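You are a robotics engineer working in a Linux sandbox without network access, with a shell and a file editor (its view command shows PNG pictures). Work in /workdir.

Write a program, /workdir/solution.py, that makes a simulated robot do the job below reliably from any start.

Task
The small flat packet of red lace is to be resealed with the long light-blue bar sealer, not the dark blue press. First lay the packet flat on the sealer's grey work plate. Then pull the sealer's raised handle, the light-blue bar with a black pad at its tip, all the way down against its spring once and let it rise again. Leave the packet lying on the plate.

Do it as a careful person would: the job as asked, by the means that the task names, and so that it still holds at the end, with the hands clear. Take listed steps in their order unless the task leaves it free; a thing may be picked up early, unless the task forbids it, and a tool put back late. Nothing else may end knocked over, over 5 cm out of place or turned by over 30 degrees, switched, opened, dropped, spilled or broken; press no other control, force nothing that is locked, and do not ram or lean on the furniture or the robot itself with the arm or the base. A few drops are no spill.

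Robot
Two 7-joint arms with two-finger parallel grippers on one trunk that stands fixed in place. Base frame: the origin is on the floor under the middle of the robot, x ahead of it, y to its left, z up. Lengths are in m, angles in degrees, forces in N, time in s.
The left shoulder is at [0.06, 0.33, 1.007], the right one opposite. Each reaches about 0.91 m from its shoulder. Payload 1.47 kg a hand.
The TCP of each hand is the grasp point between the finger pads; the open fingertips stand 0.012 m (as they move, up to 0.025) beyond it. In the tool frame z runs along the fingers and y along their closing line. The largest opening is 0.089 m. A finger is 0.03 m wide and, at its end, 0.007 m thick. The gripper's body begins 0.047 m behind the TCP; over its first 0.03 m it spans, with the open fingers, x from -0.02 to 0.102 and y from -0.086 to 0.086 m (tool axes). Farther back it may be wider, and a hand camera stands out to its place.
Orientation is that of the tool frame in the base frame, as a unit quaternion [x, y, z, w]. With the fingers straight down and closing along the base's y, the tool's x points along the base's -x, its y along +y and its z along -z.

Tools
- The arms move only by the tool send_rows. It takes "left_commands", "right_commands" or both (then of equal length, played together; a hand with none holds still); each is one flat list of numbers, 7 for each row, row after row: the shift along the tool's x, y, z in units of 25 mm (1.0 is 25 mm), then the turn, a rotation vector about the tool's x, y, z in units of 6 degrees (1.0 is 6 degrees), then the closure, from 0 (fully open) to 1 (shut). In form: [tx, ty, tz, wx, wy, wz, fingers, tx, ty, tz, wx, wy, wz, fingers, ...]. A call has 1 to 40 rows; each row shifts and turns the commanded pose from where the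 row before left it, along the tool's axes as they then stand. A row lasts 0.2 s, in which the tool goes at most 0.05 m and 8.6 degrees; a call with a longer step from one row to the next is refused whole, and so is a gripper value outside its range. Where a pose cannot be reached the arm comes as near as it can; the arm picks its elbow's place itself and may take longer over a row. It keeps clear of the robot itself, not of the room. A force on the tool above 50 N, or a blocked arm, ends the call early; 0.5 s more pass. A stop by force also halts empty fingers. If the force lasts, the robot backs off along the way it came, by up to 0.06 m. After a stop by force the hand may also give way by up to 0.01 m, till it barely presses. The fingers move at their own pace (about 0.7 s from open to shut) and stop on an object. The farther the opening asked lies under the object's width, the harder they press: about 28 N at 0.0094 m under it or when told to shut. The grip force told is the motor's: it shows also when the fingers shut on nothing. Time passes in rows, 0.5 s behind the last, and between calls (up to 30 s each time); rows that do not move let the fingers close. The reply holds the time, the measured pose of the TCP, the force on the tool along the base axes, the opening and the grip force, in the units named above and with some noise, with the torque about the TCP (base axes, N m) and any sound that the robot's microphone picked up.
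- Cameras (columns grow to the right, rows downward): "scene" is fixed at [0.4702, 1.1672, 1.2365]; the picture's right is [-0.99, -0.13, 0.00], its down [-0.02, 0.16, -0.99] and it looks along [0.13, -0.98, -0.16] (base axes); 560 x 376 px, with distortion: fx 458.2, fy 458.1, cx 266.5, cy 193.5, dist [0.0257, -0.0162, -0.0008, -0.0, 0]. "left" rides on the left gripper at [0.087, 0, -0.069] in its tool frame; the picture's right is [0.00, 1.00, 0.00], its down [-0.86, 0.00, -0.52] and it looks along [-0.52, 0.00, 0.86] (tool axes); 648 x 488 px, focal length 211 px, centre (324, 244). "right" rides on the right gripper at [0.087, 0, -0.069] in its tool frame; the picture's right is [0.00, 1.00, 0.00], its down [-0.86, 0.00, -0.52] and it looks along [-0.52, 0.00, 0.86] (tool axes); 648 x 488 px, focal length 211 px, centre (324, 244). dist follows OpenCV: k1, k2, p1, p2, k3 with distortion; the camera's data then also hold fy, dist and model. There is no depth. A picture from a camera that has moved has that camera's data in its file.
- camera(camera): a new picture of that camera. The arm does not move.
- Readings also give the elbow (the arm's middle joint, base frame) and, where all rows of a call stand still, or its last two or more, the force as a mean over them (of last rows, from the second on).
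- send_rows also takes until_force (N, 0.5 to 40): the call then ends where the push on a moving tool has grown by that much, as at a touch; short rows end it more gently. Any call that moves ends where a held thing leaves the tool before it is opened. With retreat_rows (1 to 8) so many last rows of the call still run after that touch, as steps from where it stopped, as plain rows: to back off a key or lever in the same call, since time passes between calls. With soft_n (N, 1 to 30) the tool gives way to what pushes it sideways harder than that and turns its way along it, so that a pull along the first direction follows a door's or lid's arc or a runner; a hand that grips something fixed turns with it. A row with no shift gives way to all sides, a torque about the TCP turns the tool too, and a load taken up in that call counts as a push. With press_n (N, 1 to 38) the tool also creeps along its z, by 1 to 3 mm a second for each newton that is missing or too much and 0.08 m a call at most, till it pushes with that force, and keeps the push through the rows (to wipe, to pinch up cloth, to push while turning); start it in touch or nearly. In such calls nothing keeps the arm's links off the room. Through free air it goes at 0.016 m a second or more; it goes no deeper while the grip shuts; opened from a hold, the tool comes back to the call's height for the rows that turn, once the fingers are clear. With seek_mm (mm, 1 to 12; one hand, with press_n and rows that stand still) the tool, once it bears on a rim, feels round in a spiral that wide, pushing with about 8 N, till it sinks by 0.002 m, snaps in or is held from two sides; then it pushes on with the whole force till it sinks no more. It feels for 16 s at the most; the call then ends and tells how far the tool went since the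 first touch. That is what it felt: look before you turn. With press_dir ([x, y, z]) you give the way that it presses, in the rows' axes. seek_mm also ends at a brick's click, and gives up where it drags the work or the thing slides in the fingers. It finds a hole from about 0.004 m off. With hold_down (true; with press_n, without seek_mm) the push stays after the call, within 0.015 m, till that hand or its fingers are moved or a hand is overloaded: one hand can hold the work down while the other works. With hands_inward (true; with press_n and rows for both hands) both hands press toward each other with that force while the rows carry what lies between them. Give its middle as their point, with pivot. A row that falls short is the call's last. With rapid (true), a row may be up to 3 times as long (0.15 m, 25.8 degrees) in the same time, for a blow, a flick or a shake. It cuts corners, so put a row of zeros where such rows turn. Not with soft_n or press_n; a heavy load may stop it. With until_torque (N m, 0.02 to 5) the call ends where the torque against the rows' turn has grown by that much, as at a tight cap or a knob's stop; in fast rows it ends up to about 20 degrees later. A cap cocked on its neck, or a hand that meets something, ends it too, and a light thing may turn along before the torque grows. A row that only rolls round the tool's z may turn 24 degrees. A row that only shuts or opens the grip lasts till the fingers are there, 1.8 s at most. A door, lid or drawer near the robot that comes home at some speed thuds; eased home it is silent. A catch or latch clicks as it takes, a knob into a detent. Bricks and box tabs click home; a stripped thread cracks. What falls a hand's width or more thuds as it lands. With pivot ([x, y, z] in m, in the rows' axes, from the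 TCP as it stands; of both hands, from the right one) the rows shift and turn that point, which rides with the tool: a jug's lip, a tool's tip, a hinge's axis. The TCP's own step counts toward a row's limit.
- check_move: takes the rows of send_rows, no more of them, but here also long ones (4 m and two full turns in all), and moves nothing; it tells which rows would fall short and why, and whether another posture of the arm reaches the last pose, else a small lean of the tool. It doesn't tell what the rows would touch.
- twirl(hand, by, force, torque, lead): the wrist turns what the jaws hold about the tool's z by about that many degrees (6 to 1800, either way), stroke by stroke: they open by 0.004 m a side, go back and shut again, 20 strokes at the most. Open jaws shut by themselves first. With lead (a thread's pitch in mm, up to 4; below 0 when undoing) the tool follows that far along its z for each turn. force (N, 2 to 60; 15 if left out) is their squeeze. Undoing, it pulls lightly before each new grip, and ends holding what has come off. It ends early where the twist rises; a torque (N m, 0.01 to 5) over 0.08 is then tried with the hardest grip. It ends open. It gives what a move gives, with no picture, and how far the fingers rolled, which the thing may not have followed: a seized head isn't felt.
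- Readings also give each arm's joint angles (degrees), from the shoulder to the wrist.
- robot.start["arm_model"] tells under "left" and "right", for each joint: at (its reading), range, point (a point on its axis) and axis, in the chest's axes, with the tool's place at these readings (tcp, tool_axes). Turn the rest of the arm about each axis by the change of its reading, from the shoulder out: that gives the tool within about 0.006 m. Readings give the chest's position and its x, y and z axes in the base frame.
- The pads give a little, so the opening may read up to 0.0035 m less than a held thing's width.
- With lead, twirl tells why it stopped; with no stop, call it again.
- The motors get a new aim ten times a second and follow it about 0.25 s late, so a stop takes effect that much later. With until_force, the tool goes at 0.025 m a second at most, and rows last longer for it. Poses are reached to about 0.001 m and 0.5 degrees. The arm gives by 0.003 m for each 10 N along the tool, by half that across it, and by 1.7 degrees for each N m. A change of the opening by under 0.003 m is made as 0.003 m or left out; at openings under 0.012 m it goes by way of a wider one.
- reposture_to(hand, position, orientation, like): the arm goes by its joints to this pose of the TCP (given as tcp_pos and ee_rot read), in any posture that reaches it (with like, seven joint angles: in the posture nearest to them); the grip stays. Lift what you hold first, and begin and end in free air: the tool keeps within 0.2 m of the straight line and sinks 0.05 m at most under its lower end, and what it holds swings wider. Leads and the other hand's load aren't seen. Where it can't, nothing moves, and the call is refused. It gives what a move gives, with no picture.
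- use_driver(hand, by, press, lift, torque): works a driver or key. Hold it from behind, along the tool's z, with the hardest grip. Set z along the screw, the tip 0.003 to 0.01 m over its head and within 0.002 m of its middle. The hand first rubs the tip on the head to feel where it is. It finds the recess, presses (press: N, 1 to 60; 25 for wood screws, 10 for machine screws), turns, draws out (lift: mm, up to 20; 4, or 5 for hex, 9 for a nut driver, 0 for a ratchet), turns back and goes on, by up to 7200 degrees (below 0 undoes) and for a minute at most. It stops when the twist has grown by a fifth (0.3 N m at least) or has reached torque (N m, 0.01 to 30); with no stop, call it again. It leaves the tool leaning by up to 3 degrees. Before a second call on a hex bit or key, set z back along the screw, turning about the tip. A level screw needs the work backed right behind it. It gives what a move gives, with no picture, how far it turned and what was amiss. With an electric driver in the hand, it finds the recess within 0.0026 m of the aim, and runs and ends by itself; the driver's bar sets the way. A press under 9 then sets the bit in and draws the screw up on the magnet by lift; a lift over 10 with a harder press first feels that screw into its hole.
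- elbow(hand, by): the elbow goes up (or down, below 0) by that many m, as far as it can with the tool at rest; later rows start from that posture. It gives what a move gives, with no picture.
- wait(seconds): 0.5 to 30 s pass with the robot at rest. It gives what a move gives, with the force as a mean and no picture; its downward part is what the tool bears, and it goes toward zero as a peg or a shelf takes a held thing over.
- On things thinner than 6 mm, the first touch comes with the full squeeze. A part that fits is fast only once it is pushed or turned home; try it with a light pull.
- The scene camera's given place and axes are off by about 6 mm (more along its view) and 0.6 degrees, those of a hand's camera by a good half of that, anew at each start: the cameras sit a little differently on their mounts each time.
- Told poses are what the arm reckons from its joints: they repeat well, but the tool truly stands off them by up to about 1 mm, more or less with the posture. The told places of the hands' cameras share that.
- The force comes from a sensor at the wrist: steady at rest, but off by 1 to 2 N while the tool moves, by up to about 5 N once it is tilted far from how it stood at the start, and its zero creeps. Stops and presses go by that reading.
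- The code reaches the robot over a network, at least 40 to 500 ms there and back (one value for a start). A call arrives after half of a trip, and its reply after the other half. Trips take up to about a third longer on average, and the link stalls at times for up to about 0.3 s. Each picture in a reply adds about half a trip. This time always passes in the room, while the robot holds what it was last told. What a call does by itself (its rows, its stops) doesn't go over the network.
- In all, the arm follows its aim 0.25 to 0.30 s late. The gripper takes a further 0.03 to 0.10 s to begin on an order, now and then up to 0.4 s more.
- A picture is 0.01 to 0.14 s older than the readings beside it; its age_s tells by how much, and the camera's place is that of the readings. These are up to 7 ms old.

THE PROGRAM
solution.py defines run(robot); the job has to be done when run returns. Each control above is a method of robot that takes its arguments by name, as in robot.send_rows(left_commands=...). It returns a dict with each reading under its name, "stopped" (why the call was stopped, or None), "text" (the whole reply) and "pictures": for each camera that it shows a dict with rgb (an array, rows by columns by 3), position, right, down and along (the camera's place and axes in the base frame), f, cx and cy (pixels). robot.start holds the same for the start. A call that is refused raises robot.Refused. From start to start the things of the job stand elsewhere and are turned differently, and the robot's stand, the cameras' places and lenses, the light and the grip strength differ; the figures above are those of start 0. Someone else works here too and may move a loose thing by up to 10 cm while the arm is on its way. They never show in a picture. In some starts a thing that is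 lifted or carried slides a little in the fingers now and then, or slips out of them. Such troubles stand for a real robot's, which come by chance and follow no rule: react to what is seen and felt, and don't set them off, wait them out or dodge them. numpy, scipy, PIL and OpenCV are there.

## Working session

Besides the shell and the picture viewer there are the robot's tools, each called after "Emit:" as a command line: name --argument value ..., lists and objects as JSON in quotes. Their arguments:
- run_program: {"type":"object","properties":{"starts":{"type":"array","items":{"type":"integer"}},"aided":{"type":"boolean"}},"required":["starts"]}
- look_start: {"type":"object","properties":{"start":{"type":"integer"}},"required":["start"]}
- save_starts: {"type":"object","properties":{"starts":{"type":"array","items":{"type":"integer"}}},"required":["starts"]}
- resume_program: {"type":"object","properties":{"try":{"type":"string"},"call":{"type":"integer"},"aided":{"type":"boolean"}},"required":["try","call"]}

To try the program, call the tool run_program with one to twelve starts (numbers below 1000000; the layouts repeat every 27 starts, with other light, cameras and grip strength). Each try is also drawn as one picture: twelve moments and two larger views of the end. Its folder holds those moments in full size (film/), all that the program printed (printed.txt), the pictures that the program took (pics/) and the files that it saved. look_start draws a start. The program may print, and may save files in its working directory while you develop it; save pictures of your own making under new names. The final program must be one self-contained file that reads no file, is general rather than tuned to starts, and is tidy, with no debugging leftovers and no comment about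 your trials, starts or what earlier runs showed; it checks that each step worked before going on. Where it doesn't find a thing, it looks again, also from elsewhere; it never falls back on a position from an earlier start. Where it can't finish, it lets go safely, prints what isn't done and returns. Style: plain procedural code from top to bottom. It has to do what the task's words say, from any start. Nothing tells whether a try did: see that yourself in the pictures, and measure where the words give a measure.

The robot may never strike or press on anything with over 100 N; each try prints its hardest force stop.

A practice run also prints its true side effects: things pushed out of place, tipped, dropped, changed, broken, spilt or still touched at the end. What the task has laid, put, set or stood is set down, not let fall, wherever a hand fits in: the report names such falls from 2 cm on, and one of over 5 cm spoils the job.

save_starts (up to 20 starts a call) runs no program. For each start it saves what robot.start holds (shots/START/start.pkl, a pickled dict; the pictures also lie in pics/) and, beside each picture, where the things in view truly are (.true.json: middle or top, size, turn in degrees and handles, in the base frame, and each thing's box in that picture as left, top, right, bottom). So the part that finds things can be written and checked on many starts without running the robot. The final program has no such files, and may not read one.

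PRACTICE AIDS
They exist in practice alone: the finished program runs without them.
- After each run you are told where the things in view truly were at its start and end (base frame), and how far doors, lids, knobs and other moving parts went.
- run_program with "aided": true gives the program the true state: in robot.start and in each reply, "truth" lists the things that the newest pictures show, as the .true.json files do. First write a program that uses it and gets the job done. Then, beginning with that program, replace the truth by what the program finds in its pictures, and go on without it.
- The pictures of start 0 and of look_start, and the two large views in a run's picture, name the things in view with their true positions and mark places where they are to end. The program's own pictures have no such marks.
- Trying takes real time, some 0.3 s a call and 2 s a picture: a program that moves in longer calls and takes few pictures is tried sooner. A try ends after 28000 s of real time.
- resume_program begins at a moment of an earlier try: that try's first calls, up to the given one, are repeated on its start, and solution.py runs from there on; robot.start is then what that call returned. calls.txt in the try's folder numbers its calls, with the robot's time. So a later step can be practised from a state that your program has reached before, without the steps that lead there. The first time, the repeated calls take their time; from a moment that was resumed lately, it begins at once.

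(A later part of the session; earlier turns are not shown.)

View /workdir/view/a.png

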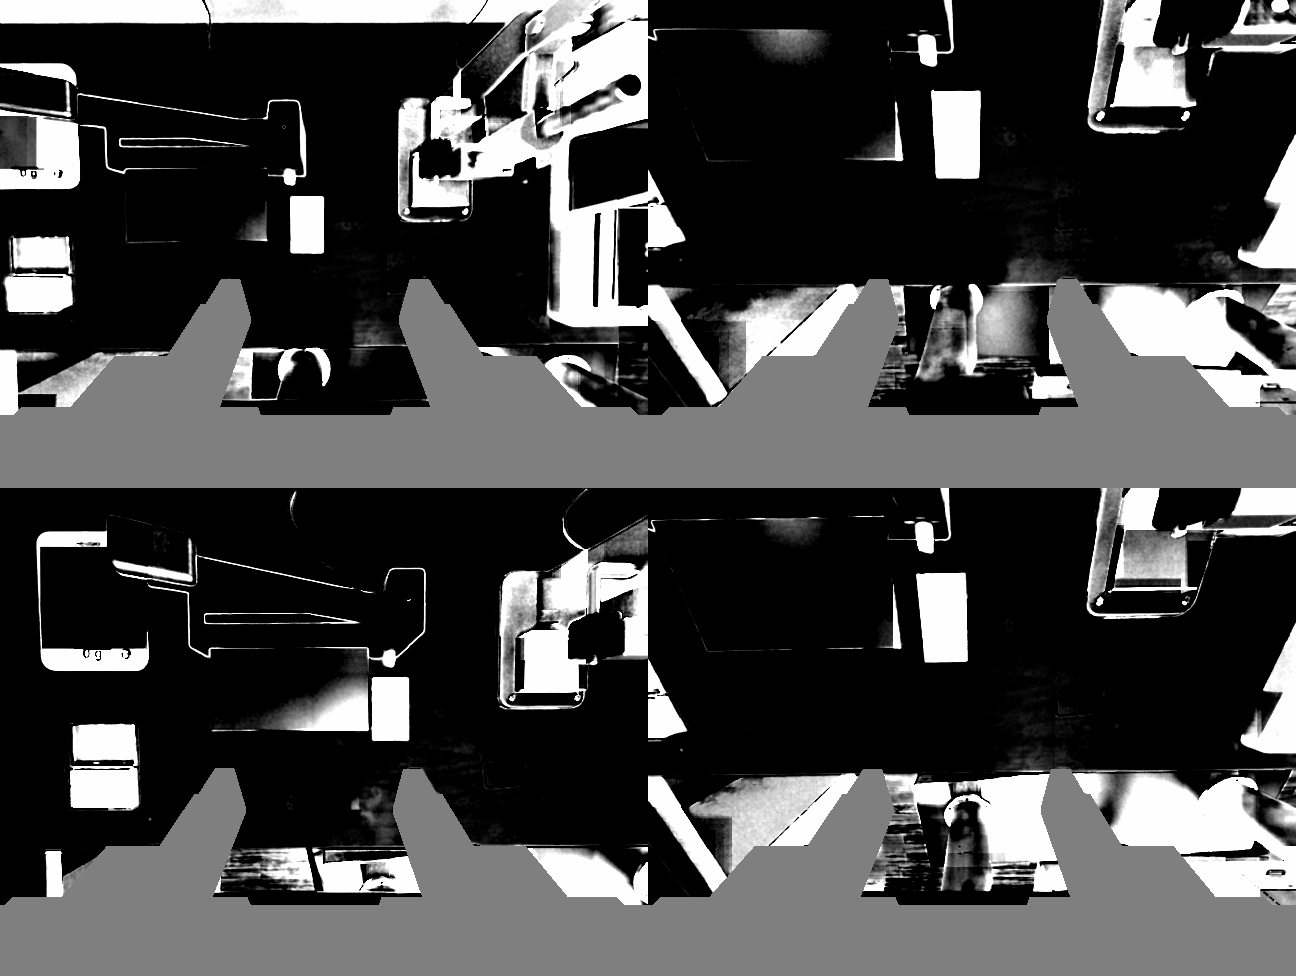

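```bash
cd /workdir && wc -l sol.py && sed -n 1,420p sol.py
```

```text
800 sol.py
"""Lays the packet of lace on the bar sealer's work plate, then works the sealer's handle once.

The left arm does the job, guided by its own camera. A pose is a pair (place, axes) in the base
frame. A box is (x0, x1, y0, y1, z0, z1). The frames of the sealer and the press have x pointing
to their backs, y to the left and z up from the floor.
"""
from itertools import product
from types import SimpleNamespace

import cv2
import numpy as np
from scipy.spatial.transform import Rotation

X, Y, Z = np.eye(3)

# Heights of the bench and of the sealer's work plate.
BENCH, PLATE = 0.86, 0.92

# The sealer. The bar and its pad are given from the hinge, with the bar lying shut.
WORK_PLATE = (-0.095, 0.025, -0.11, 0.11, BENCH, PLATE)
SEALER_BASE = (0.026, 0.104, -0.172, 0.145, BENCH, 0.917)
HOT_STRIP = (0.06, 0.07, -0.11, 0.11, 0.917, 0.919)
HINGE_BLOCK = (0.026, 0.104, -0.173, -0.13, 0.917, 0.961)
TIMER_DIAL = (0.004, 0.026, -0.161, -0.139, 0.889, 0.911)
HINGE = np.array([0.065, -0.135, 0.94])
BAR = (-0.014, 0.014, 0.0, 0.268, -0.014, 0.008)
PAD = (-0.018, 0.018, 0.224, 0.285, 0.008, 0.0265)
PAD_TOP = np.array([0.0, 0.254, 0.0265])
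BAR_RAISED = 18.0
# The wall behind the sealer, the shelf over it and the shelf's brackets.
WALL = [(0.275, 0.5, -1, 1, BENCH, 2), (0.06, 0.5, -1, 1, 1.37, 2), (0.16, 0.5, -1, 1, 1.25, 2)]

# The press: its base and what stands on it, from the anvil and the foil up to the lever.
PRESS_BASE = (-0.055, 0.163, -0.066, 0.066, BENCH, 0.876)
PRESS_PARTS = [(0.035, 0.12, -0.135, -0.07, BENCH, 0.94), (-0.028, 0.054, -0.044, 0.044, 0.876, 0.901),
               (0.07, 0.15, -0.02, 0.02, 0.876, 1.08), (-0.014, 0.034, -0.034, 0.034, 0.955, 0.985),
               (-0.012, 0.035, 0.04, 0.078, 0.961, 0.999), (-0.02, 0.1, 0.02, 0.068, 0.972, 0.988),
               (-0.01, 0.08, -0.02, 0.02, 1.0, 1.062)]
PRESS_LEVER = [(-0.002, 0.11, -0.027, 0.027, 1.06, 1.15), (-0.015, 0.08, -0.016, 0.016, 1.15, 1.35)]

# The packet, the red lace in it and its white back when that is uppermost; x is along its length.
PACKET = (-0.052, 0.052, -0.032, 0.032, 0.0, 0.011)
LACE = (-0.032, 0.032, -0.0285, 0.0285, 0.002, 0.010)
BACK = (-0.05, 0.05, -0.029, 0.029, 0.008, 0.009)

# The hand behind its fingers, in the tool frame: body, camera, camera arm and plug.
HAND = [(-0.025, 0.025, -0.057, 0.057, -0.08, -0.047), (-0.038, 0.038, -0.055, 0.055, -0.15, -0.08),
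        (0.066, 0.104, -0.018, 0.018, -0.1, -0.063), (0.035, 0.07, -0.008, 0.008, -0.13, -0.09),
        (-0.056, -0.03, -0.015, 0.015, -0.128, -0.082)]
SHOULDER = np.array([0.06, 0.33, 1.007])

# Openings of the fingers: widest, around the packet, holding it, shut.
WIDE, AROUND, HOLD, SHUT = 0.089, 0.079, 0.053, 0.0
# Room round the hand: the least that is accepted, and what is plenty.
LEAST_ROOM, AMPLE_ROOM = 0.009, 0.022


class CannotFinish(Exception):
    """Ends the job early; its text says why."""


# ---------------------------------------------------------------- geometry

def turn(axis, degrees):
    return cv2.Rodrigues(np.asarray(axis, float) * np.radians(degrees))[0]


def corners(box):
    return np.array(list(product(box[0:2], box[2:4], box[4:6])), float)


def flat_pose(x, y, yaw, z=0.0):
    return np.array([x, y, z]), turn(Z, yaw)


def out_of(pose, points):
    """Points given in the frame of the pose, in the base frame."""
    return np.asarray(points) @ pose[1].T + pose[0]


def into(pose, points):
    """Points given in the base frame, in the frame of the pose."""
    return (np.asarray(points) - pose[0]) @ pose[1]


def shifted(pose, by):
    return pose[0] + by, pose[1]


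def at_height(pose, z):
    return np.r_[pose[0][:2], z], pose[1]


def degrees_between(one, other):
    return np.degrees(np.linalg.norm(cv2.Rodrigues(one[1].T @ other[1])[0]))


def yaw_of(pose):
    return np.degrees(np.arctan2(pose[1][1, 0], pose[1][0, 0]))


def wrapped(degrees, period=360):
    return (degrees + period / 2) % period - period / 2


def hand_axes(yaw, lean=0.0, roll=0.0):
    """Fingers down and the camera toward yaw; the wrist leans back by lean and left by roll."""
    return turn(Z, yaw) @ turn(X, -roll) @ np.diag([1.0, -1.0, -1.0]) @ turn(Y, lean)


def bar_pose(sealer, angle):
    return out_of(sealer, HINGE), sealer[1] @ turn(X, angle)


def fingertip(width):
    """How far the fingertips stand beyond the TCP; the fingers swing on links."""
    return np.sqrt(0.055 ** 2 - (width / 2 - 0.009) ** 2) - 0.030


def finger_boxes(width):
    half, tip = width / 2, fingertip(width)
    parts = [(0.015, half, half + 0.0075, tip - 0.047, tip),
             (0.010, half, half + 0.0135, tip - 0.047, tip - 0.012),
             (0.015, half, half + 0.028, tip - 0.055, tip - 0.04),
             (0.015, 0.02, half + 0.042, tip - 0.08, tip - 0.055)]
    return [(-x, x, s * y0, s * y1, z0, z1) for x, y0, y1, z0, z1 in parts for s in (1, -1)]


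def lowest_tip(axes):
    """From the TCP to where the shut fingertips touch something level."""
    tips = corners((-0.015, 0.015, -0.007, 0.007, fingertip(SHUT), fingertip(SHUT))) @ axes.T
    return tips[tips[:, 2] < tips[:, 2].min() + 0.001].mean(axis=0)


def steps_along(start, way, step, swing):
    """The poses from start through those of the way, at most step and swing apart."""
    poses = []
    for place, axes in way:
        shift, spin = place - start[0], Rotation.from_matrix(start[1].T @ axes).as_rotvec()
        count = max(np.linalg.norm(shift) / step, np.degrees(np.linalg.norm(spin)) / swing, 1)
        for part in np.linspace(0, 1, int(np.ceil(count)) + 1)[1:]:
            poses.append((start[0] + part * shift, start[1] @ cv2.Rodrigues(part * spin)[0]))
        start = place, axes
    return poses


# ---------------------------------------------------------------- seeing

def ramp(values, low, high):
    return np.clip((values - low) / (high - low), 0, 1)


def pixels(view, points):
    seen = into(view.camera, points)
    return seen[:, :2] / np.maximum(seen[:, 2:], 0.01) * view.focal + view.centre


def on_level(view, spots, z):
    """Where the rays through these pixels meet the height z."""
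    rays = np.c_[(spots - view.centre) / view.focal, np.ones(len(spots))] @ view.camera[1].T
    return view.camera[0] + rays * (z - view.camera[0][2]) / np.minimum(rays[:, 2:], -0.05)


def paint(view, solids):
    """The outline of the solids (pose, box, 1 or 0) in the view; later ones cover earlier ones."""
    canvas = np.zeros(view.shape, np.uint8)
    for pose, box, value in solids:
        outline = cv2.convexHull(np.int32(np.round(16 * pixels(view, out_of(pose, corners(box))))))
        cv2.fillConvexPoly(canvas, outline, value, cv2.LINE_8, 4)
    return canvas


def overlap(view, colour, solids):
    """Pixels of the outline that have the colour (+1), less those that do not (-1)."""
    mask = paint(view, solids)
    return cv2.mean(colour, mask)[0] * cv2.countNonZero(mask)


def agreement(view, colour, solids):
    """The share of the visible outline that has the colour; 0 if most of it is hidden."""
    inside = colour[paint(view, solids) > 0]
    seen = np.count_nonzero(inside)
    return np.count_nonzero(inside > 0) / seen if seen > max(0.5 * len(inside), 50) else 0.0


def climb(score, guess, steps, rounds=5):
    """Improves the guess by ever smaller steps; gives it back with its score."""
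    guess, steps = np.array(guess, float), np.diag(steps)
    best = score(guess)
    for _ in range(rounds):
        before = None
        while before != best:
            before = best
            for step in (*steps, *-steps):
                while (value := score(guess + step)) > best:
                    guess, best = guess + step, value
        steps = steps / 2
    return guess, best


def plain_view(picture, mount_error):
    axes = np.c_[picture["right"], picture["down"], picture["along"]]
    return SimpleNamespace(camera=(picture["position"] + axes @ mount_error, axes),
                           shape=picture["rgb"].shape[:2], focal=picture["f"],
                           centre=np.array([picture["cx"], picture["cy"]]) - 0.5)


def find_mount_error(pictures, hand, width):
    """How far the camera sits off its told place, from the open fingers in its pictures.

    The hand's pose is that of the last picture.
    """
    fingers = [(hand, box, 1) for box in finger_boxes(width)[:4]]
    light = np.max([cv2.GaussianBlur(np.float32(p["rgb"].max(axis=2)), (0, 0), 0.7) for p in pictures], axis=0)
    told = plain_view(pictures[-1], np.zeros(3))
    black = np.percentile(light[paint(told, fingers) > 0], 35)
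    dark = np.float32(1 - 2 * ramp(light, 1.3 * black, 2.7 * black))
    dark[int(pixels(told, out_of(hand, [[0.015, 0, -0.023]]))[0, 1]):] = 0
    return climb(lambda error: overlap(plain_view(pictures[-1], error), dark, fingers),
                 np.zeros(3), [0.002, 0.002, 0.004])[0]


def find_colour_gains(pictures):
    """Gains for red, green and blue that take out the colour cast, judged by the bench's wood."""
    rgb = np.concatenate([cv2.blur(p["rgb"], (5, 5)).reshape(-1, 3) for p in pictures]) + 1.0
    red, blue = rgb[:, 0] / rgb[:, 1], rgb[:, 2] / rgb[:, 1]
    wood = (red > 1.05) & (red < 1.35) & (blue > 0.58) & (blue < 0.82) & (rgb[:, 1] > 60)
    if wood.mean() < 0.02:
        return np.ones(3, np.float32)
    return np.float32([1.19 / np.median(red[wood]), 1, 0.71 / np.median(blue[wood])])


def make_view(job, picture, hand, width):
    """A picture as colour maps: 1 for the colour, -1 for others, 0 where the hand is in the way."""
    view = plain_view(picture, job.mount_error)
    free = np.float32(1 - cv2.dilate(paint(view, [(hand, box, 1) for box in finger_boxes(width)]), np.ones((5, 5))))
    free[int(pixels(view, out_of(hand, [[0.022, 0, -0.047]]))[0, 1]):] = 0
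    view.rgb = cv2.GaussianBlur(np.float32(picture["rgb"]), (0, 0), 0.7) * job.gains + 4
    red, blue = view.rgb[..., 0] / view.rgb[..., 1], view.rgb[..., 2] / view.rgb[..., 1]
    view.blue = free * (2 * ramp(red, 1.05, 0.75) * ramp(blue, 0.85, 1.05) - 1)
    view.navy = free * (2 * ramp(blue, 0.95, 1.2) * ramp(red, 0.72, 0.8) * ramp(red, 1.2, 1.1) - 1)
    view.red = free * (2 * ramp(red, 1.35, 1.95) * ramp(blue, 0.7, 0.8) - 1)
    # White is what is pale, narrow like the packet and brighter than its surroundings.
    span = int(0.085 * view.focal / max(view.camera[0][2] - PLATE, 0.12))
    around = cv2.morphologyEx(view.rgb[..., 2], cv2.MORPH_OPEN, np.ones((span, span), np.uint8))
    view.white = free * (2 * ramp(view.rgb[..., 2] / around, 1.1, 1.3) * ramp(blue, 0.76, 0.86) * ramp(red, 0.8, 0.9) - 1)
    return view


def look(job):
    picture = job.robot.camera(camera="left")["pictures"]["left"]
    return make_view(job, picture, hand_pose(job), job.reply["left_width"])


def patches(colour, least):
    """The pixels of each connected patch of the colour, largest first."""
    mask = cv2.morphologyEx(np.uint8(colour > 0), cv2.MORPH_OPEN, np.ones((3, 3)))
    _, labels, stats, _ = cv2.connectedComponentsWithStats(mask)
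    order = 1 + np.argsort(-stats[1:, cv2.CC_STAT_AREA])
    return [np.argwhere(labels == i)[:, ::-1] for i in order if stats[i, cv2.CC_STAT_AREA] >= least]


def sealer_solids(pose, angle=BAR_RAISED):
    bar = bar_pose(pose, angle)
    return [(pose, SEALER_BASE, 1), (pose, HOT_STRIP, 0), (pose, WORK_PLATE, 0), (pose, TIMER_DIAL, 0),
            (pose, HINGE_BLOCK, 1), (bar, BAR, 1), (bar, PAD, 0)]


def press_solids(pose):
    return [(pose, PRESS_BASE, 1)] + [(pose, box, 0) for box in PRESS_PARTS]


def fit_appliance(views, colour, solids, guesses):
    """The pose at which the solids best cover the colour in the views, or None if none does."""
    def score(x):
        return sum(overlap(view, getattr(view, colour), solids(flat_pose(*x))) for view in views)

    if not guesses:
        return None
    rough = max((climb(score, guess, [0.02, 0.02, 6], 2) for guess in guesses), key=lambda fit: fit[1])[0]
    pose = flat_pose(*climb(score, rough, [0.006, 0.006, 2], 4)[0])
    return pose if agreement(views[-1], getattr(views[-1], colour), solids(pose)) > 0.7 else None


def find_sealer(views):
    guesses = []
    for spots in patches(views[-1].blue, 400)[:2]:
        points = on_level(views[-1], spots, 0.94)[:, :2]
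        along = np.linalg.eigh(np.cov(points.T))[1][:, 1]
        for side in (90, -90):
            yaw = np.degrees(np.arctan2(along[1], along[0])) + side
            guesses.append([*(points.mean(axis=0) - (turn(Z, yaw) @ [0.065, -0.03, 0])[:2]), yaw])
    return fit_appliance(views, "blue", sealer_solids, guesses)


def find_press(views, sealer):
    guesses = []
    for spots in patches(views[-1].navy, 400)[:3]:
        for z in (0.88, 0.98):
            middle = np.median(on_level(views[-1], spots, z), axis=0) - sealer[1] @ [0.06, 0, 0]
            guesses.append([*middle[:2], yaw_of(sealer)])
    return fit_appliance(views, "navy", press_solids, guesses)


def pale_ends(view, pose):
    """How much of the packet's paler end stands out from the lace as white, from 0 to 1."""
    def colours(xs):
        spots = np.int32(np.round(pixels(view, out_of(pose, list(product(xs, np.linspace(-0.022, 0.022, 9), [0.002]))))))
        return view.rgb[spots[:, 1].clip(0, view.shape[0] - 1), spots[:, 0].clip(0, view.shape[1] - 1)]

    lace = np.median(colours([-0.015, 0.015])[:, 1])
    ends = [colours([side * 0.042, side * 0.047]) for side in (1, -1)]
    return max(np.mean((end[:, 1] > 1.8 * lace) & (end[:, 2] > 0.82 * end[:, 1])) for end in ends)


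def fit_patch(view, colour, spots, box, z):
    """Two poses at height z, a quarter turn apart, for the box to explain a patch; with how well they do."""
    near = np.zeros(view.shape, np.uint8)
    near[spots[:, 1], spots[:, 0]] = 1
    colour = np.where(cv2.dilate(near, np.ones((5, 5))), colour, -np.abs(colour))
    (x, y), _, yaw = cv2.minAreaRect(np.float32(on_level(view, spots, z + 0.008)[:, :2]))
    fits = [climb(lambda p: overlap(view, colour, [(flat_pose(*p, z), box, 1)]), [x, y, yaw + side], [0.004, 0.004, 4])
            for side in (0, 90)]
    return [(flat_pose(*p, z), score / colour[colour > 0].sum()) for p, score in fits]


def beyond_plate(job, point):
    """How far the point is outside the plate and the sealer's base behind it; below 0 inside."""
    x, y, _ = into(job.sealer, point)
    return max(WORK_PLATE[0] - x, x - SEALER_BASE[1], WORK_PLATE[2] - y, y - WORK_PLATE[3])


def flat_fits(job, view, colour, box):
    """All ways in which the box, flat on the bench or the plate, explains a patch of the colour."""
    size = (box[1] - box[0]) * (box[3] - box[2])
    fits = []
    for spots, z in product(patches(colour, 120)[:12], (BENCH, PLATE)):
        outside = beyond_plate(job, on_level(view, spots, PLATE + 0.008).mean(axis=0))
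        area = cv2.contourArea(cv2.convexHull(np.float32(on_level(view, spots, z + 0.008)[:, :2])))
        if 0.4 * size < area < 1.65 * size and (outside > -0.005 if z == BENCH else outside < 0.012):
            fits += [(pose, fit) for pose, fit in fit_patch(view, colour, spots, box, z) if fit > 0.8]
    return fits


def find_packet(job, view):
    """The pose of the packet lying flat on the bench or the plate, or None.

    Near where the fingers last let it go, it may also have fallen on its face.
    """
    fits = [(pose, fit + 0.05 * pale) for pose, fit in flat_fits(job, view, view.red, LACE)
            if (pale := pale_ends(view, pose)) > 0.5]
    if not fits and job.let_go_at is not None:
        fits = [(pose, fit) for pose, fit in flat_fits(job, view, view.white, BACK)
                if np.linalg.norm(pose[0][:2] - job.let_go_at[:2]) < 0.2]
    return max(fits, key=lambda fit: fit[1])[0] if fits else None


# ---------------------------------------------------------------- moving

def hand_pose(job, hand="left"):
    return np.array(job.reply[hand + "_tcp_pos"]), Rotation.from_quat(job.reply[hand + "_ee_rot"]).as_matrix()


def rows_through(start, poses, width):
    rows = []
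    for place, axes in poses:
        spin = Rotation.from_matrix(start[1].T @ axes).as_rotvec(degrees=True)
        rows += [*into(start, place) / 0.025, *spin / 6, 1 - width / WIDE]
        start = place, axes
    return [float(number) for number in rows]


def move(job, way, width, step=0.025, rest=1, **options):
    """Takes the hand through the poses of the way; says whether it got there without a stop."""
    poses = steps_along(job.aim, way, step, np.clip(300 * step, 2, 8)) + [way[-1]] * rest
    for first in range(0, len(poses), 40):
        part = poses[first:first + 40]
        job.reply = job.robot.send_rows(left_commands=rows_through(job.aim, part, width), **options)
        job.aim, job.width = part[-1], width
        if job.reply["stopped"]:
            job.aim = hand_pose(job)
            return False
    return True


def feel(job, pose, force=3):
    """Goes slowly toward the pose; says whether the hand touched something on the way."""
    return not move(job, [pose], job.width, step=0.005, rest=0, until_force=force)


def set_fingers(job, width):
    if width != job.width:
        move(job, [job.aim], width, rest=0)


def wrist_of(pose):
    """About where the wrist joint is, with the elbow up."""
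    behind = out_of(pose, [0, 0, -0.247])
    inward = np.cross(pose[1][:, 2], np.cross((SHOULDER - behind) * [1, 1, 0], pose[1][:, 2]))
    return behind + 0.076 * inward / np.linalg.norm(inward)


def hand_balls(boxes):
    """Points all over the boxes and the hand, then balls along the wrist: rows of x, y, z, radius."""
    balls = []
    for box in boxes + HAND:
        grid = [np.linspace(a, b, 2 + int(abs(b - a) / 0.025)) for a, b in zip(box[0::2], box[1::2])]
        balls += product(*grid, [0.0])
    return np.array(balls + [(0, 0, z, 0.048) for z in (-0.17, -0.21, -0.25)])


def list_obstacles(sealer, press):
    """The appliances, wall and shelf as arrays: middles, axes, half sizes and heights."""
    solids = [(pose, box) for pose, box, _ in sealer_solids(sealer)] + [(sealer, box) for box in WALL]
    if press is not None:
        solids += [(pose, box) for pose, box, _ in press_solids(press)] + [(press, box) for box in PRESS_LEVER]
    return (np.array([out_of(pose, corners(box).mean(axis=0)) for pose, box in solids]),
            np.array([pose[1] for pose, _ in solids]),
            np.array([np.ptp(corners(box), axis=0) / 2 for _, box in solids]),
            np.array([out_of(pose, corners(box))[:, 2].max() for pose, box in solids]))
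```

```bash
cd /workdir && sed -n 420,1000p sol.py
```

```text
            np.array([out_of(pose, corners(box))[:, 2].max() for pose, box in solids]))


def room(job, way, balls, above=BENCH):
    """Pose by pose along the way, how far the hand is from the obstacles that rise over a height."""
    poses = [way[0]] + steps_along(way[0], way[1:], 0.02, 12)
    points = np.array([np.r_[out_of(pose, balls[:, :3]), [wrist_of(pose)]] for pose in poses])
    radii = np.r_[balls[:, 3], 0.08]
    least = np.full(len(poses), AMPLE_ROOM)
    for middle, axes, half, top in zip(*job.obstacles):
        if top > above + 0.002:
            beyond = np.maximum(np.abs((points - middle) @ axes) - half, 0)
            least = np.minimum(least, (np.sqrt(np.einsum("...i,...i", beyond, beyond)) - radii).min(axis=1))
    return least


def within_span(way):
    return all(0.15 < np.linalg.norm(wrist_of(pose) - SHOULDER) < 0.642 for pose in way)


def in_reach(job, way):
    rows = rows_through(job.aim, steps_along(job.aim, way, 0.3, 60), job.width)
    return "fall short" not in job.robot.check_move(left_commands=rows)["text"]


def route(job, goal, width):
    """The roomiest of the usual ways to the goal and its least room, or None if all are too tight."""
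    def exits(pose):
        front = out_of(job.sealer, [-0.13, *into(job.sealer, pose[0])[1:]]), pose[1]
        high = max(pose[0][2], 1.07)
        return [[], [at_height(pose, high)], [at_height(front, high)], [front, at_height(front, high)]]

    balls = hand_balls(finger_boxes(width))
    best, least = None, np.inf
    for leave, enter in sorted(product(exits(job.aim), exits(goal)), key=lambda pair: len(pair[0] + pair[1])):
        way = leave + enter[::-1] + [goal]
        rooms = room(job, [job.aim] + way, balls)
        tightness = np.sum((AMPLE_ROOM - rooms) ** 2)
        if tightness < 0.8 * least and within_span(way[:-1]) and rooms.min() > min(LEAST_ROOM / 2, rooms[0] - 0.001):
            best, least = (way, rooms.min()), tightness
        if least == 0:
            break
    return best


def travel(job, goal):
    """Takes the empty hand to the goal through free air; says whether it is there."""
    found = route(job, goal, job.width)
    if found is None or not move(job, found[0], job.width, step=0.025 if found[1] >= AMPLE_ROOM else 0.012):
        return False
    job.aim = hand_pose(job)
    return np.linalg.norm(job.aim[0] - goal[0]) < 0.006


def choose(job, options, room_of, width):
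    """The best plan among (cost, plan) that has room and is in reach; a plan is a list of poses."""
    options = [(cost + 0.2 * degrees_between(job.aim, plan[0]), plan) for cost, plan in options]
    rated = []
    for cost, plan in sorted(options, key=lambda option: option[0]):
        if within_span(plan) and (clear := room_of(plan)) >= LEAST_ROOM:
            rated.append((cost + 6000 * (AMPLE_ROOM - clear), plan))
        if sum(rating <= cost for rating, _ in rated) >= 8:
            break
    for _, plan in sorted(rated, key=lambda option: option[0])[:20]:
        found = route(job, plan[0], width)
        if found and in_reach(job, found[0] + plan[1:]):
            return plan
    return None


# ---------------------------------------------------------------- finding the appliances

def lookout(job, x, y, z, lean=30):
    """A pose for looking down, at a place in the sealer's frame."""
    return out_of(job.sealer, [x, y, z]), hand_axes(yaw_of(job.sealer), lean)


def make_ready(job):
    """Takes the right hand out of the way, turns the left camera ahead and calibrates it."""
    robot = job.robot
    first, first_hand = job.reply["pictures"]["left"], hand_pose(job)
    right = hand_pose(job, "right")
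    if right[0][1] > -0.28:
        aside = steps_along(right, [(np.array([min(right[0][0], 0.3), -0.3, max(right[0][2], 1.22)]), right[1])], 0.03, 8)
        job.reply = robot.send_rows(right_commands=rows_through(right, aside, WIDE))
    home = np.array([0.31, 0.36, 1.2]), hand_axes(0, 25)
    job.reply = robot.reposture_to(hand="left", position=list(home[0]), like=[0, -60, 0, 130, 0, 80, 0],
                                   orientation=list(Rotation.from_matrix(home[1]).as_quat()))
    job.aim = hand_pose(job)
    move(job, [home], WIDE)
    picture, width = robot.camera(camera="left")["pictures"]["left"], job.reply["left_width"]
    job.mount_error = find_mount_error([first, picture], hand_pose(job), width)
    job.gains = find_colour_gains([first, picture])
    return make_view(job, first, first_hand, width), make_view(job, picture, hand_pose(job), width)


def find_appliances(job, first_view, view):
    """Finds the sealer and the press. Views from opposite sides cancel the camera's tilt error."""
    job.sealer = find_sealer([view, first_view])
    for y, yaw in ((0.36, 0), (0.55, 20), (0.2, -20), (0.6, 50)):
        if job.sealer is None:
            move(job, [(np.array([0.33, y, 1.2]), hand_axes(yaw, 45))], WIDE)
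            job.sealer = find_sealer([look(job)])
    if job.sealer is None:
        raise CannotFinish("the light-blue sealer is nowhere to be seen")
    job.obstacles = list_obstacles(job.sealer, None)
    for y, z in ((-0.21, 1.16), (-0.17, 1.22), (-0.24, 1.12)):
        if travel(job, lookout(job, -0.13, y, z)):
            view = look(job)
            job.sealer = find_sealer([first_view, view]) or job.sealer
            job.press = find_press([first_view, view], job.sealer)
            if job.press is not None:
                job.obstacles = list_obstacles(job.sealer, job.press)
                return
    raise CannotFinish("the press, which the arm has to keep clear of, is nowhere to be seen")


# ---------------------------------------------------------------- laying the packet

def search_packet(job):
    """Looks for the packet from above: first near where the hand is, then from other places."""
    spots = [(-0.13, -0.21, 1.16), (-0.13, -0.05, 1.12)]
    spots.sort(key=lambda spot: abs(spot[1] - into(job.sealer, job.aim[0])[1]))
    for spot in spots + [(-0.17, -0.2, 1.1, 10), (0.04, -0.24, 1.1), (-0.15, 0.08, 1.16, 15), (-0.15, -0.34, 1.14, 15)]:
        if travel(job, lookout(job, *spot)):
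            set_fingers(job, WIDE)
            packet = find_packet(job, look(job))
            if packet is not None:
                return packet
    raise CannotFinish("the packet is nowhere to be seen")


def lies_on_plate(job, packet):
    low, high = (pick(into(job.sealer, out_of(packet, corners(PACKET))), axis=0) for pick in (np.min, np.max))
    return (abs(packet[0][2] - PLATE) < 0.002 and low[0] > WORK_PLATE[0] - 0.002 and high[0] < WORK_PLATE[1] + 0.015
            and low[1] > WORK_PLATE[2] and high[1] < WORK_PLATE[3])


def open_spot(job):
    """The middle of the bare bench in front of the gap between the sealer and the press."""
    gap = (out_of(job.sealer, [0, SEALER_BASE[2], BENCH]) + out_of(job.press, [0, PRESS_BASE[3], BENCH])) / 2
    return gap + job.sealer[1] @ [-0.11, 0.012, 0]


def holding_pose(middle, yaw, lean):
    """The hand holding a packet by its long sides, the fingertips just over its underside."""
    axes = hand_axes(yaw, lean)
    tip = axes @ [0, 0, fingertip(HOLD)]
    return middle - tip + Z * (0.001 + 0.015 * np.sin(np.radians(lean))), axes


def plan_carry(job, packet):
    """Poses to take the packet to the plate: over it, holding it, on the way, set down. Or None."""
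    height, sealer_yaw = packet[0][2], yaw_of(job.sealer)
    options = []
    for side, lean, y in product((0, 180), (0, 15, 30), (0.0, -0.02, -0.04)):
        yaw = sealer_yaw + wrapped(yaw_of(packet) + side - sealer_yaw)
        if abs(yaw - sealer_yaw) > 105:
            continue
        hold = holding_pose(packet[0], yaw, lean)
        down = holding_pose(out_of(job.sealer, [-0.029, y, PLATE]), sealer_yaw, lean)
        over = shifted(down, Z * 0.018)
        cost = 2 * lean + 0.2 * abs(yaw - sealer_yaw) - 200 * y
        options.append((cost + 30, [shifted(hold, Z * 0.05), hold, at_height(hold, over[0][2]), over, down]))
        if height == BENCH:
            low = [shifted(hold, Z * 0.036), holding_pose(open_spot(job) + Z * 0.036, yaw, lean),
                   at_height(holding_pose(open_spot(job), sealer_yaw, lean), over[0][2])]
            options.append((cost, [shifted(hold, Z * 0.05), hold, *low, over, down]))
    empty = hand_balls(finger_boxes(AROUND))

    def room_of(plan):
        held = np.c_[into(plan[1], out_of(packet, corners(PACKET))), np.zeros(8)]
        held = np.r_[held, hand_balls(finger_boxes(HOLD + 0.005))]
        return min(room(job, plan[:3], empty, height).min() - 0.003, room(job, plan[2:-1], held).min(),
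                   room(job, plan[-2:], empty, PLATE).min())

    return choose(job, options, room_of, AROUND)


def plan_slide(job, packet):
    """Poses for one fingertip stroke that slides the packet toward the open spot. Or None."""
    spot, start = into(job.sealer, open_spot(job)), into(job.sealer, packet[0])
    if packet[0][2] != BENCH or np.linalg.norm(spot - start) < 0.015:
        return None
    tracks = [(0, [start, spot])]
    if start[0] > spot[0] + 0.06:
        lane = spot[1] - 0.012
        own_lane = start[1] + np.clip(lane - start[1], -0.008, 0.008)
        tracks = [(cost, [start, [start[0] - 0.01, y, BENCH], [spot[0] + 0.04, y, BENCH], spot])
                  for cost, y in ((0, lane), (3, lane - 0.015), (3, lane + 0.015), (20, own_lane))]
    offsets = [packet[1] @ [x, y, 0] for x, y in product((0, -0.02, 0.02), (0, -0.016, 0.016))]
    options = []
    for track_cost, track in tracks:
        track = out_of(job.sealer, track)
        lengths = np.r_[0, np.cumsum(np.linalg.norm(np.diff(track, axis=0), axis=1))]
        marks = np.unique(np.minimum(lengths, 0.19))
        track = np.transpose([np.interp(marks, lengths, values) for values in track.T]) + Z * PACKET[5]
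        for yaw, lean, roll in product((0, -30, 30), (15, 0, 30, 45), (0, 10, 20, 30, -15, -30)):
            axes = hand_axes(yaw_of(job.sealer) + yaw, lean, roll)
            cost = track_cost + 0.3 * abs(yaw) + 0.3 * abs(lean - 15) + 0.5 * abs(roll)
            for offset in offsets:
                stroke = [(point, axes) for point in track + offset - lowest_tip(axes)]
                options.append((cost + 900 * np.linalg.norm(offset), [shifted(stroke[0], Z * 0.045)] + stroke))
    balls = hand_balls(finger_boxes(SHUT))
    return choose(job, options, lambda plan: room(job, plan, balls, BENCH + 0.02).min(), SHUT)


def close_in(job, planner, plan):
    """Goes over the packet and plans anew from a close look, until the plan begins where the hand is."""
    for _ in range(4):
        packet = find_packet(job, look(job)) if travel(job, plan[0]) else None
        plan = packet and planner(job, packet)
        if plan is None:
            return None
        if np.linalg.norm(job.aim[0] - plan[0][0]) < 0.03 and degrees_between(job.aim, plan[0]) < 20:
            return plan if travel(job, plan[0]) else None
    return None


def slide(job, plan):
    """Sets the shut fingertips on the packet and draws it along, slowly so that it follows."""
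    if feel(job, shifted(plan[1], -Z * 0.008)) and job.aim[0][2] < plan[1][0][2] + 0.007:
        press = dict(press_n=6, press_dir=list(-plan[1][1][2]), hold_down=True)
        stroke, last = steps_along(plan[1], plan[2:], 0.0025, 8), plan[1]
        for first in range(0, len(stroke), 16):
            part = [last] * (2 if first else 8) + stroke[first:first + 16]
            job.reply = job.robot.send_rows(left_commands=rows_through(last, part, SHUT), **press)
            last = part[-1]
            if job.reply["stopped"] or np.hypot(*job.reply["left_ft_force"][:2]) > 9:
                break
    job.aim = hand_pose(job)
    move(job, [at_height(job.aim, plan[0][0][2] + 0.005)], SHUT, step=0.012)
    job.aim = hand_pose(job)


def holding(job):
    return job.reply["left_width"] < 0.068 and job.reply["left_gripper_force"] > 2


def grip(job):
    """Closes the fingers gently and waits until they have settled; says whether they hold something."""
    set_fingers(job, HOLD)
    for _ in range(6):
        before, job.reply = job.reply, job.robot.wait(seconds=0.5)
        if (abs(job.reply["left_gripper_force"] - before["left_gripper_force"]) < 1.5
                and abs(job.reply["left_width"] - before["left_width"]) < 0.001):
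            break
    return holding(job)


def set_down(job, lowest):
    """Lowers the hand until the packet rests, opens the fingers and lifts them clear."""
    if holding(job):
        feel(job, at_height(job.aim, lowest - 0.006))
    set_fingers(job, AROUND)
    job.let_go_at = job.aim[0]
    move(job, [shifted(job.aim, Z * 0.05)], AROUND, step=0.012)


def carry(job, plan):
    """Takes the packet to the plate by the plan, unless the fingers meet something on the way down."""
    if feel(job, plan[1]):
        move(job, [plan[0]], AROUND, step=0.012)
    elif grip(job) and move(job, plan[2:-1], HOLD, step=0.015):
        set_down(job, plan[-1][0][2])
    else:
        set_down(job, plan[1][0][2])


def lay_packet(job):
    """Goes on until a look from above shows the packet flat on the plate.

    A packet with no room round it is first slid into the open. A method that did not move the
    packet gives way to the other one.
    """
    methods = [(plan_carry, carry, AROUND), (plan_slide, slide, SHUT)]
    before, last = None, None
    for _ in range(14):
        packet = search_packet(job)
        if lies_on_plate(job, packet):
            return packet
        stalled = before is not None and np.linalg.norm(packet[0] - before[0]) < 0.012
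        for planner, act, width in methods[::-1] if stalled and last is carry else methods:
            plan = planner(job, packet)
            if plan is not None:
                break
        else:
            raise CannotFinish("the hand cannot get at the packet")
        set_fingers(job, width)
        plan = close_in(job, planner, plan)
        if plan is not None:
            act(job, plan)
        before, last = packet, act
    raise CannotFinish("the packet would not come to lie on the plate")


# ---------------------------------------------------------------- working the handle

def on_pad(job, angle, axes):
    """The pose with the shut fingertips on the middle of the pad, the bar at this angle."""
    return out_of(bar_pose(job.sealer, angle), PAD_TOP) - lowest_tip(axes), axes


def bar_angle(job):
    """The angle of the bar as told by the fingertips on its pad."""
    place, axes = hand_pose(job)
    rise = place[2] + lowest_tip(axes)[2] - HINGE[2]
    return np.degrees(np.arcsin(rise / np.linalg.norm(PAD_TOP)) - np.arctan2(PAD_TOP[2], PAD_TOP[1]))


def go_over_handle(job):
    """Takes the shut fingers over the pad, leaning so that the whole stroke is in reach."""
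    set_fingers(job, SHUT)
    for lean in (25, 35, 45):
        axes = hand_axes(yaw_of(job.sealer), lean)
        arc = [on_pad(job, angle, axes) for angle in (BAR_RAISED + 9, BAR_RAISED, 12, 6, 0)]
        found = within_span(arc) and route(job, arc[0], SHUT)
        if found and in_reach(job, found[0] + arc) and travel(job, arc[0]):
            return arc
    raise CannotFinish("the hand cannot get at the sealer's handle")


def pull_handle(job, arc):
    """Takes the handle down along its arc to the stop and lets it up; says whether it met the stop."""
    axes = arc[0][1]
    move(job, [on_pad(job, BAR_RAISED + 1, axes)], SHUT, step=0.008)
    angle, stuck = bar_angle(job), 0
    for _ in range(30):
        # The arm gives under the spring, so each step is counted from where the hand truly is.
        step = 3.0 if angle > 4.5 and not stuck else 0.8
        onward = shifted(job.aim, on_pad(job, angle - step, axes)[0] - hand_pose(job)[0])
        free = move(job, [onward], SHUT, step=0.0015 * step)
        before, angle = angle, bar_angle(job)
        stuck = stuck + 1 if before - angle < 0.25 * step else 0
        if not free or stuck >= (2 if angle < 1 else 5) or angle < -3 or np.linalg.norm(job.reply["left_ft_force"]) > 46:
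            break
    lowest = min(before, angle)
    move(job, [pose for pose in arc[::-1] if pose[0][2] >= job.aim[0][2]], SHUT, step=0.008)
    return -2 < lowest < 1


def handle_is_up(job, view):
    angles = np.arange(0, BAR_RAISED + 4)
    scores = [overlap(view, view.blue, sealer_solids(job.sealer, angle)) for angle in angles]
    return angles[np.argmax(scores)] > BAR_RAISED - 4


def withdraw(job):
    """Sets down whatever is held, lifts the hand clear and opens the fingers."""
    if job.width == HOLD:
        set_down(job, holding_pose(Z * BENCH, 0, 0)[0][2])
    if job.obstacles is not None and travel(job, lookout(job, -0.13, -0.05, 1.12)):
        set_fingers(job, WIDE)


def run(robot):
    job = SimpleNamespace(robot=robot, reply=robot.start, aim=None, width=WIDE, obstacles=None, let_go_at=None)
    left_to_do = "laying the packet on the plate, pulling the handle down and letting it rise"
    try:
        find_appliances(job, *make_ready(job))
        for _ in range(2):
            packet = lay_packet(job)
            arc = go_over_handle(job)
            view = look(job)
            if agreement(view, view.red, [(packet, LACE, 1)]) > 0.6:
                break
        left_to_do = "pulling the handle down and letting it rise"
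        if not pull_handle(job, arc):
            raise CannotFinish("the handle was not felt to reach its stop")
        withdraw(job)
        if not handle_is_up(job, look(job)):
            raise CannotFinish("the handle has not risen again")
        left_to_do = "leaving the packet on the plate"
        lay_packet(job)
        print("Done: the packet lies on the plate; the handle went down once and is up again.")
    except (CannotFinish, robot.Refused) as trouble:
        print(f"Not done: {left_to_do} ({trouble}).")
        try:
            withdraw(job)
        except robot.Refused as refusal:
            print(f"The hand could not be withdrawn ({refusal}).")
```

```bash
cd /workdir && cat dbg.txt drop.txt t16.py vw.py S.py L.sh
```

```text
# ======== debug wrapper
import time as _time
_G=globals(); _S={}
def _truth(r):
    for t in r.get('truth') or []:
        _S.setdefault('T',{})[t['name']]=t
def _wrap(name,show):
    f=_G[name]
    def g(*a,**k):
        t=_time.process_time(); r=f(*a,**k)
        try: print('  %s[%.1fs]'%(name,_time.process_time()-t),show(r,*a))
        except Exception as e: print('  %s ?'%name,repr(e))
        return r
    _G[name]=g
def _frame():
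    T=_S['T'];j=T['sealer jaw'];b=T['impulse sealer bar']
    if 'F' not in _S:
        d=np.array(b['handles'][0][:2])-np.array(b['pivot'][:2]);_S['F']=flat_pose(*j['top'][:2],np.degrees(np.arctan2(d[1],d[0]))-90)
    return _S['F']
def _r(x,n=3): return np.round(x,n).tolist()
def _pk(r,job,view):
    s='None' if r is None else 'at %s yaw %.0f'%(_r(into(job.sealer,r[0])),wrapped(yaw_of(r)-yaw_of(job.sealer),180))
    if 'T' in _S:
        t=_S['T']['lace pack']
        if r is None or t['tilt']>2: s+=' TRUE %s tilt %s yaw %s'%(_r(into(job.sealer,t['centre'])),t['tilt'],t['yaw'])
        if r is not None: s+=' err %s %.1f'%(_r((r[0]-t['centre']+[0,0,.0055])*1000,0),wrapped(yaw_of(r)-t['yaw']-90,180))
    return s
def _ap(r,off):
    if r is None or 'T' not in _S: return r and (_r(r[0]),round(yaw_of(r),1))
    F=_frame();return 'err %s %.1f'%(_r((into(F,r[0])-[0,off,0])*1000,1),yaw_of(r)-yaw_of(F))
def _plan(r,job,*a):
    if r is None: return None
    A=job.sealer[1].T@r[1][1]
    return 'yaw %.0f lean %.0f roll %.0f'%(yaw_of((0,A)),np.degrees(np.arcsin(A[2,0])),np.degrees(np.arcsin(-A[2,1]))),[_r(into(job.sealer,p[0])) for p in r[1:]]
_wrap('find_packet',_pk);_wrap('find_sealer',lambda r,*a:_ap(r,0));_wrap('find_press',lambda r,*a:_ap(r,-.415))
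_wrap('find_mount_error',lambda r,*a:_r(r*1000,1));_wrap('plan_carry',_plan);_wrap('plan_slide',_plan)
for _n in ('travel','in_reach','pull_handle','handle_is_up','grip'): _wrap(_n,lambda r,*a:r)
class _Robot:
    def __init__(s,r): s._r=r;s.start=r.start;s.Refused=r.Refused;_truth(r.start)
    def __getattr__(s,n):
        f=getattr(s._r,n)
        def g(**k):
            r=f(**k);_truth(r)
            if n=='check_move' and 'short' in r['text']: print('   check:',r['text'][:200])
            if 'left_tcp_pos' in r and n!='check_move':
                b=_S.get('T',{}).get('impulse sealer bar',{}).get('now')
                print('t %.1f %s n=%d %s p %s F %s w %.4f g %.0f q %s'%(r['t'],n,len(k.get('left_commands',[]))//7,[x for x in k if 'force' in x or x=='press_n'] or '',r['left_tcp_pos'],r['left_ft_force'],r['left_width'],r['left_gripper_force'],[int(x) for x in r['left_joint angles']]),('bar %s'%b if b else ''),('STOP '+r['stopped'][:110]) if r['stopped'] else '',[l for l in r['text'].split('\n') if 'sound' in l or 'heard' in l] or '')
            return r
        return g
_run=run
def run(robot):
    import sys,io,contextlib
    with open('log.txt','w') as f, contextlib.redirect_stdout(f):
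        _run(_Robot(robot))
    L=open('log.txt').read().split('\n');print([l for l in L if 'one:' in l])

_carry=carry;_n=[0]
def carry(job,plan):
    if _n[0]: return _carry(job,plan)
    if feel(job, plan[1]) or not grip(job): return set_down(job,plan[1][0][2])
    _n[0]=1
    v={0:-0.131,1:-0.121,2:-0.114}[int(round(job.sealer[0][1]*1000+_K))%3] if 0 else _V(job)
    a,b=plan[-3],plan[-2];va,vb=into(job.sealer,a[0])[1],into(job.sealer,b[0])[1]
    move(job,plan[2:-2]+[(a[0]+(b[0]-a[0])*(v-va)/(vb-va),b[1])],HOLD,step=0.015)
    set_fingers(job,AROUND);move(job,[shifted(job.aim,Z*.05)],AROUND)
def _V(job):
    x=_S['T']['sealer jaw']['top'][0]
    return -0.131 if x<0.5 else -0.122 if x<0.6 else -0.115
from vw import *
ims=[]
for run,s,idx in (('runs/016_start22',22,range(5,11)),('runs/016_start6',6,range(7,13)),('runs/016_start0',0,range(6,12))):
    job,V,P=views(run,s);job.let_go_at=out_of(job.sealer,[-.06,-.12,0])
    for i in idx:
        r=find_packet(job,V[i]);print(s,i,r and (np.round(into(job.sealer,r[0]),3),round(wrapped(yaw_of(r)-yaw_of(job.sealer),180))),[round(f,2) for _,f in flat_fits(job,V[i],V[i].white,BACK)])
    ims.append(np.hstack([np.uint8((V[i].white+1)*127) for i in (idx[0],idx[2])]))
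cv2.imwrite('view/a.png',np.vstack(ims[:2]))
# false alarms in all other pictures
for run in sorted(glob.glob('runs/01[235]_*')):
    job,V,P=views(run,int(run.split('start')[1]))
    for i,v in enumerate(V):
        for p,f in flat_fits(job,v,v.white,BACK): print('false',run,i,np.round(into(job.sealer,p[0]),3),round(f,2))
import sol,json,cv2,numpy as np,glob,sys
from sol import *
from geo import loadpic
from tab2 import truth,frame
def views(run,s):
    fs=sorted(glob.glob(f'{run}/pics/*_left.png'));P=[loadpic(f) for f in fs]
    job=SimpleNamespace(mount_error=np.zeros(3),gains=find_colour_gains(P[:2]))
    V=[]
    for p in P:
        A=np.c_[p['right'],p['down'],p['along']]
        C=np.c_[[0,1,0],[-0.8572,0,-0.515],[-0.515,0,0.8572]]
        R=A@C.T;hand=(p['position']-R@[0.087,0,-0.069],R)
        if not V: pass
        V.append((p,hand))
    job.mount_error=find_mount_error(P[:2],V[1][1],0.0888)
    o,y=frame(truth(s%27));job.sealer=flat_pose(*o,np.degrees(y))
    return job,[make_view(job,p,h,0.0888) for p,h in V],P
def outline(im,v,solids,k=1):
    for pose,box,val in solids:
        h=cv2.convexHull(np.int32(np.round(16*k*(pixels(v,out_of(pose,corners(box)))+.5-.5/k))))
        cv2.polylines(im,[h],True,(0,255,0) if val else (0,255,255),1,cv2.LINE_AA,4)
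import sys,glob,re
for d in sorted(glob.glob('runs/%s_*'%sys.argv[1])):
    L=open(d+'/log.txt').read().split('\n');out=[]
    for l in L:
        l=l.strip()
        if l.startswith('find_sealer'): se=l.split('] ',1)[1][4:]
        if l.startswith('find_press'): out.append('S%s P%s'%(se,l.split('] ',1)[1][4:]))
        if l.startswith('find_packet'):
            m=re.search(r'err \[(.*)\] (.*)',l)
            if not m or max(abs(float(x)) for x in m[1].split(','))>5 or abs(float(m[2]))>3 or 'TRUE' in l: out.append('<'+l.split('] ',1)[1]+'>')
            else: out.append('.')
        if l.startswith('plan_') and 'None' not in l: out.append(l[5]+re.search(r"'(.*)'",l)[1].replace('yaw ','').replace(' lean ','/').replace(' roll ','/'))
        if 'False' in l or 'Not done' in l: out.append('!'+l)
        if 'heard' in l: out.append('SOUND@'+l.split()[1]+l[l.index('heard')+6:-2])
        if 'STOP' in l and 'as much as' not in l: out.append('STOP@'+l.split()[1]+l[l.index('STOP')+4:][:90])
    F=[float(re.search(r'F \[.*?, .*?, (.*?)\]',l)[1]) for l in L if ' bar ' in l]
    print(d[5:],' '.join(out).replace(', ',','),'bar F',F[1:2],max(F,default=0))
#!/bin/bash
# short log of a run: L.sh [run dir]
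d=${1:-$(ls -d runs/* | tail -1)}
grep -v -e 'in_reach.*True' -e 'travel.*True' $d/log.txt | sed -e 's/ q \[[^]]*\]//' -e 's/\[0\.[0-9]s\]//' -e 's/send_rows//' -e "s/\['until_force'\]/UF/" -e 's/, /,/g' | cut -c1-220
```

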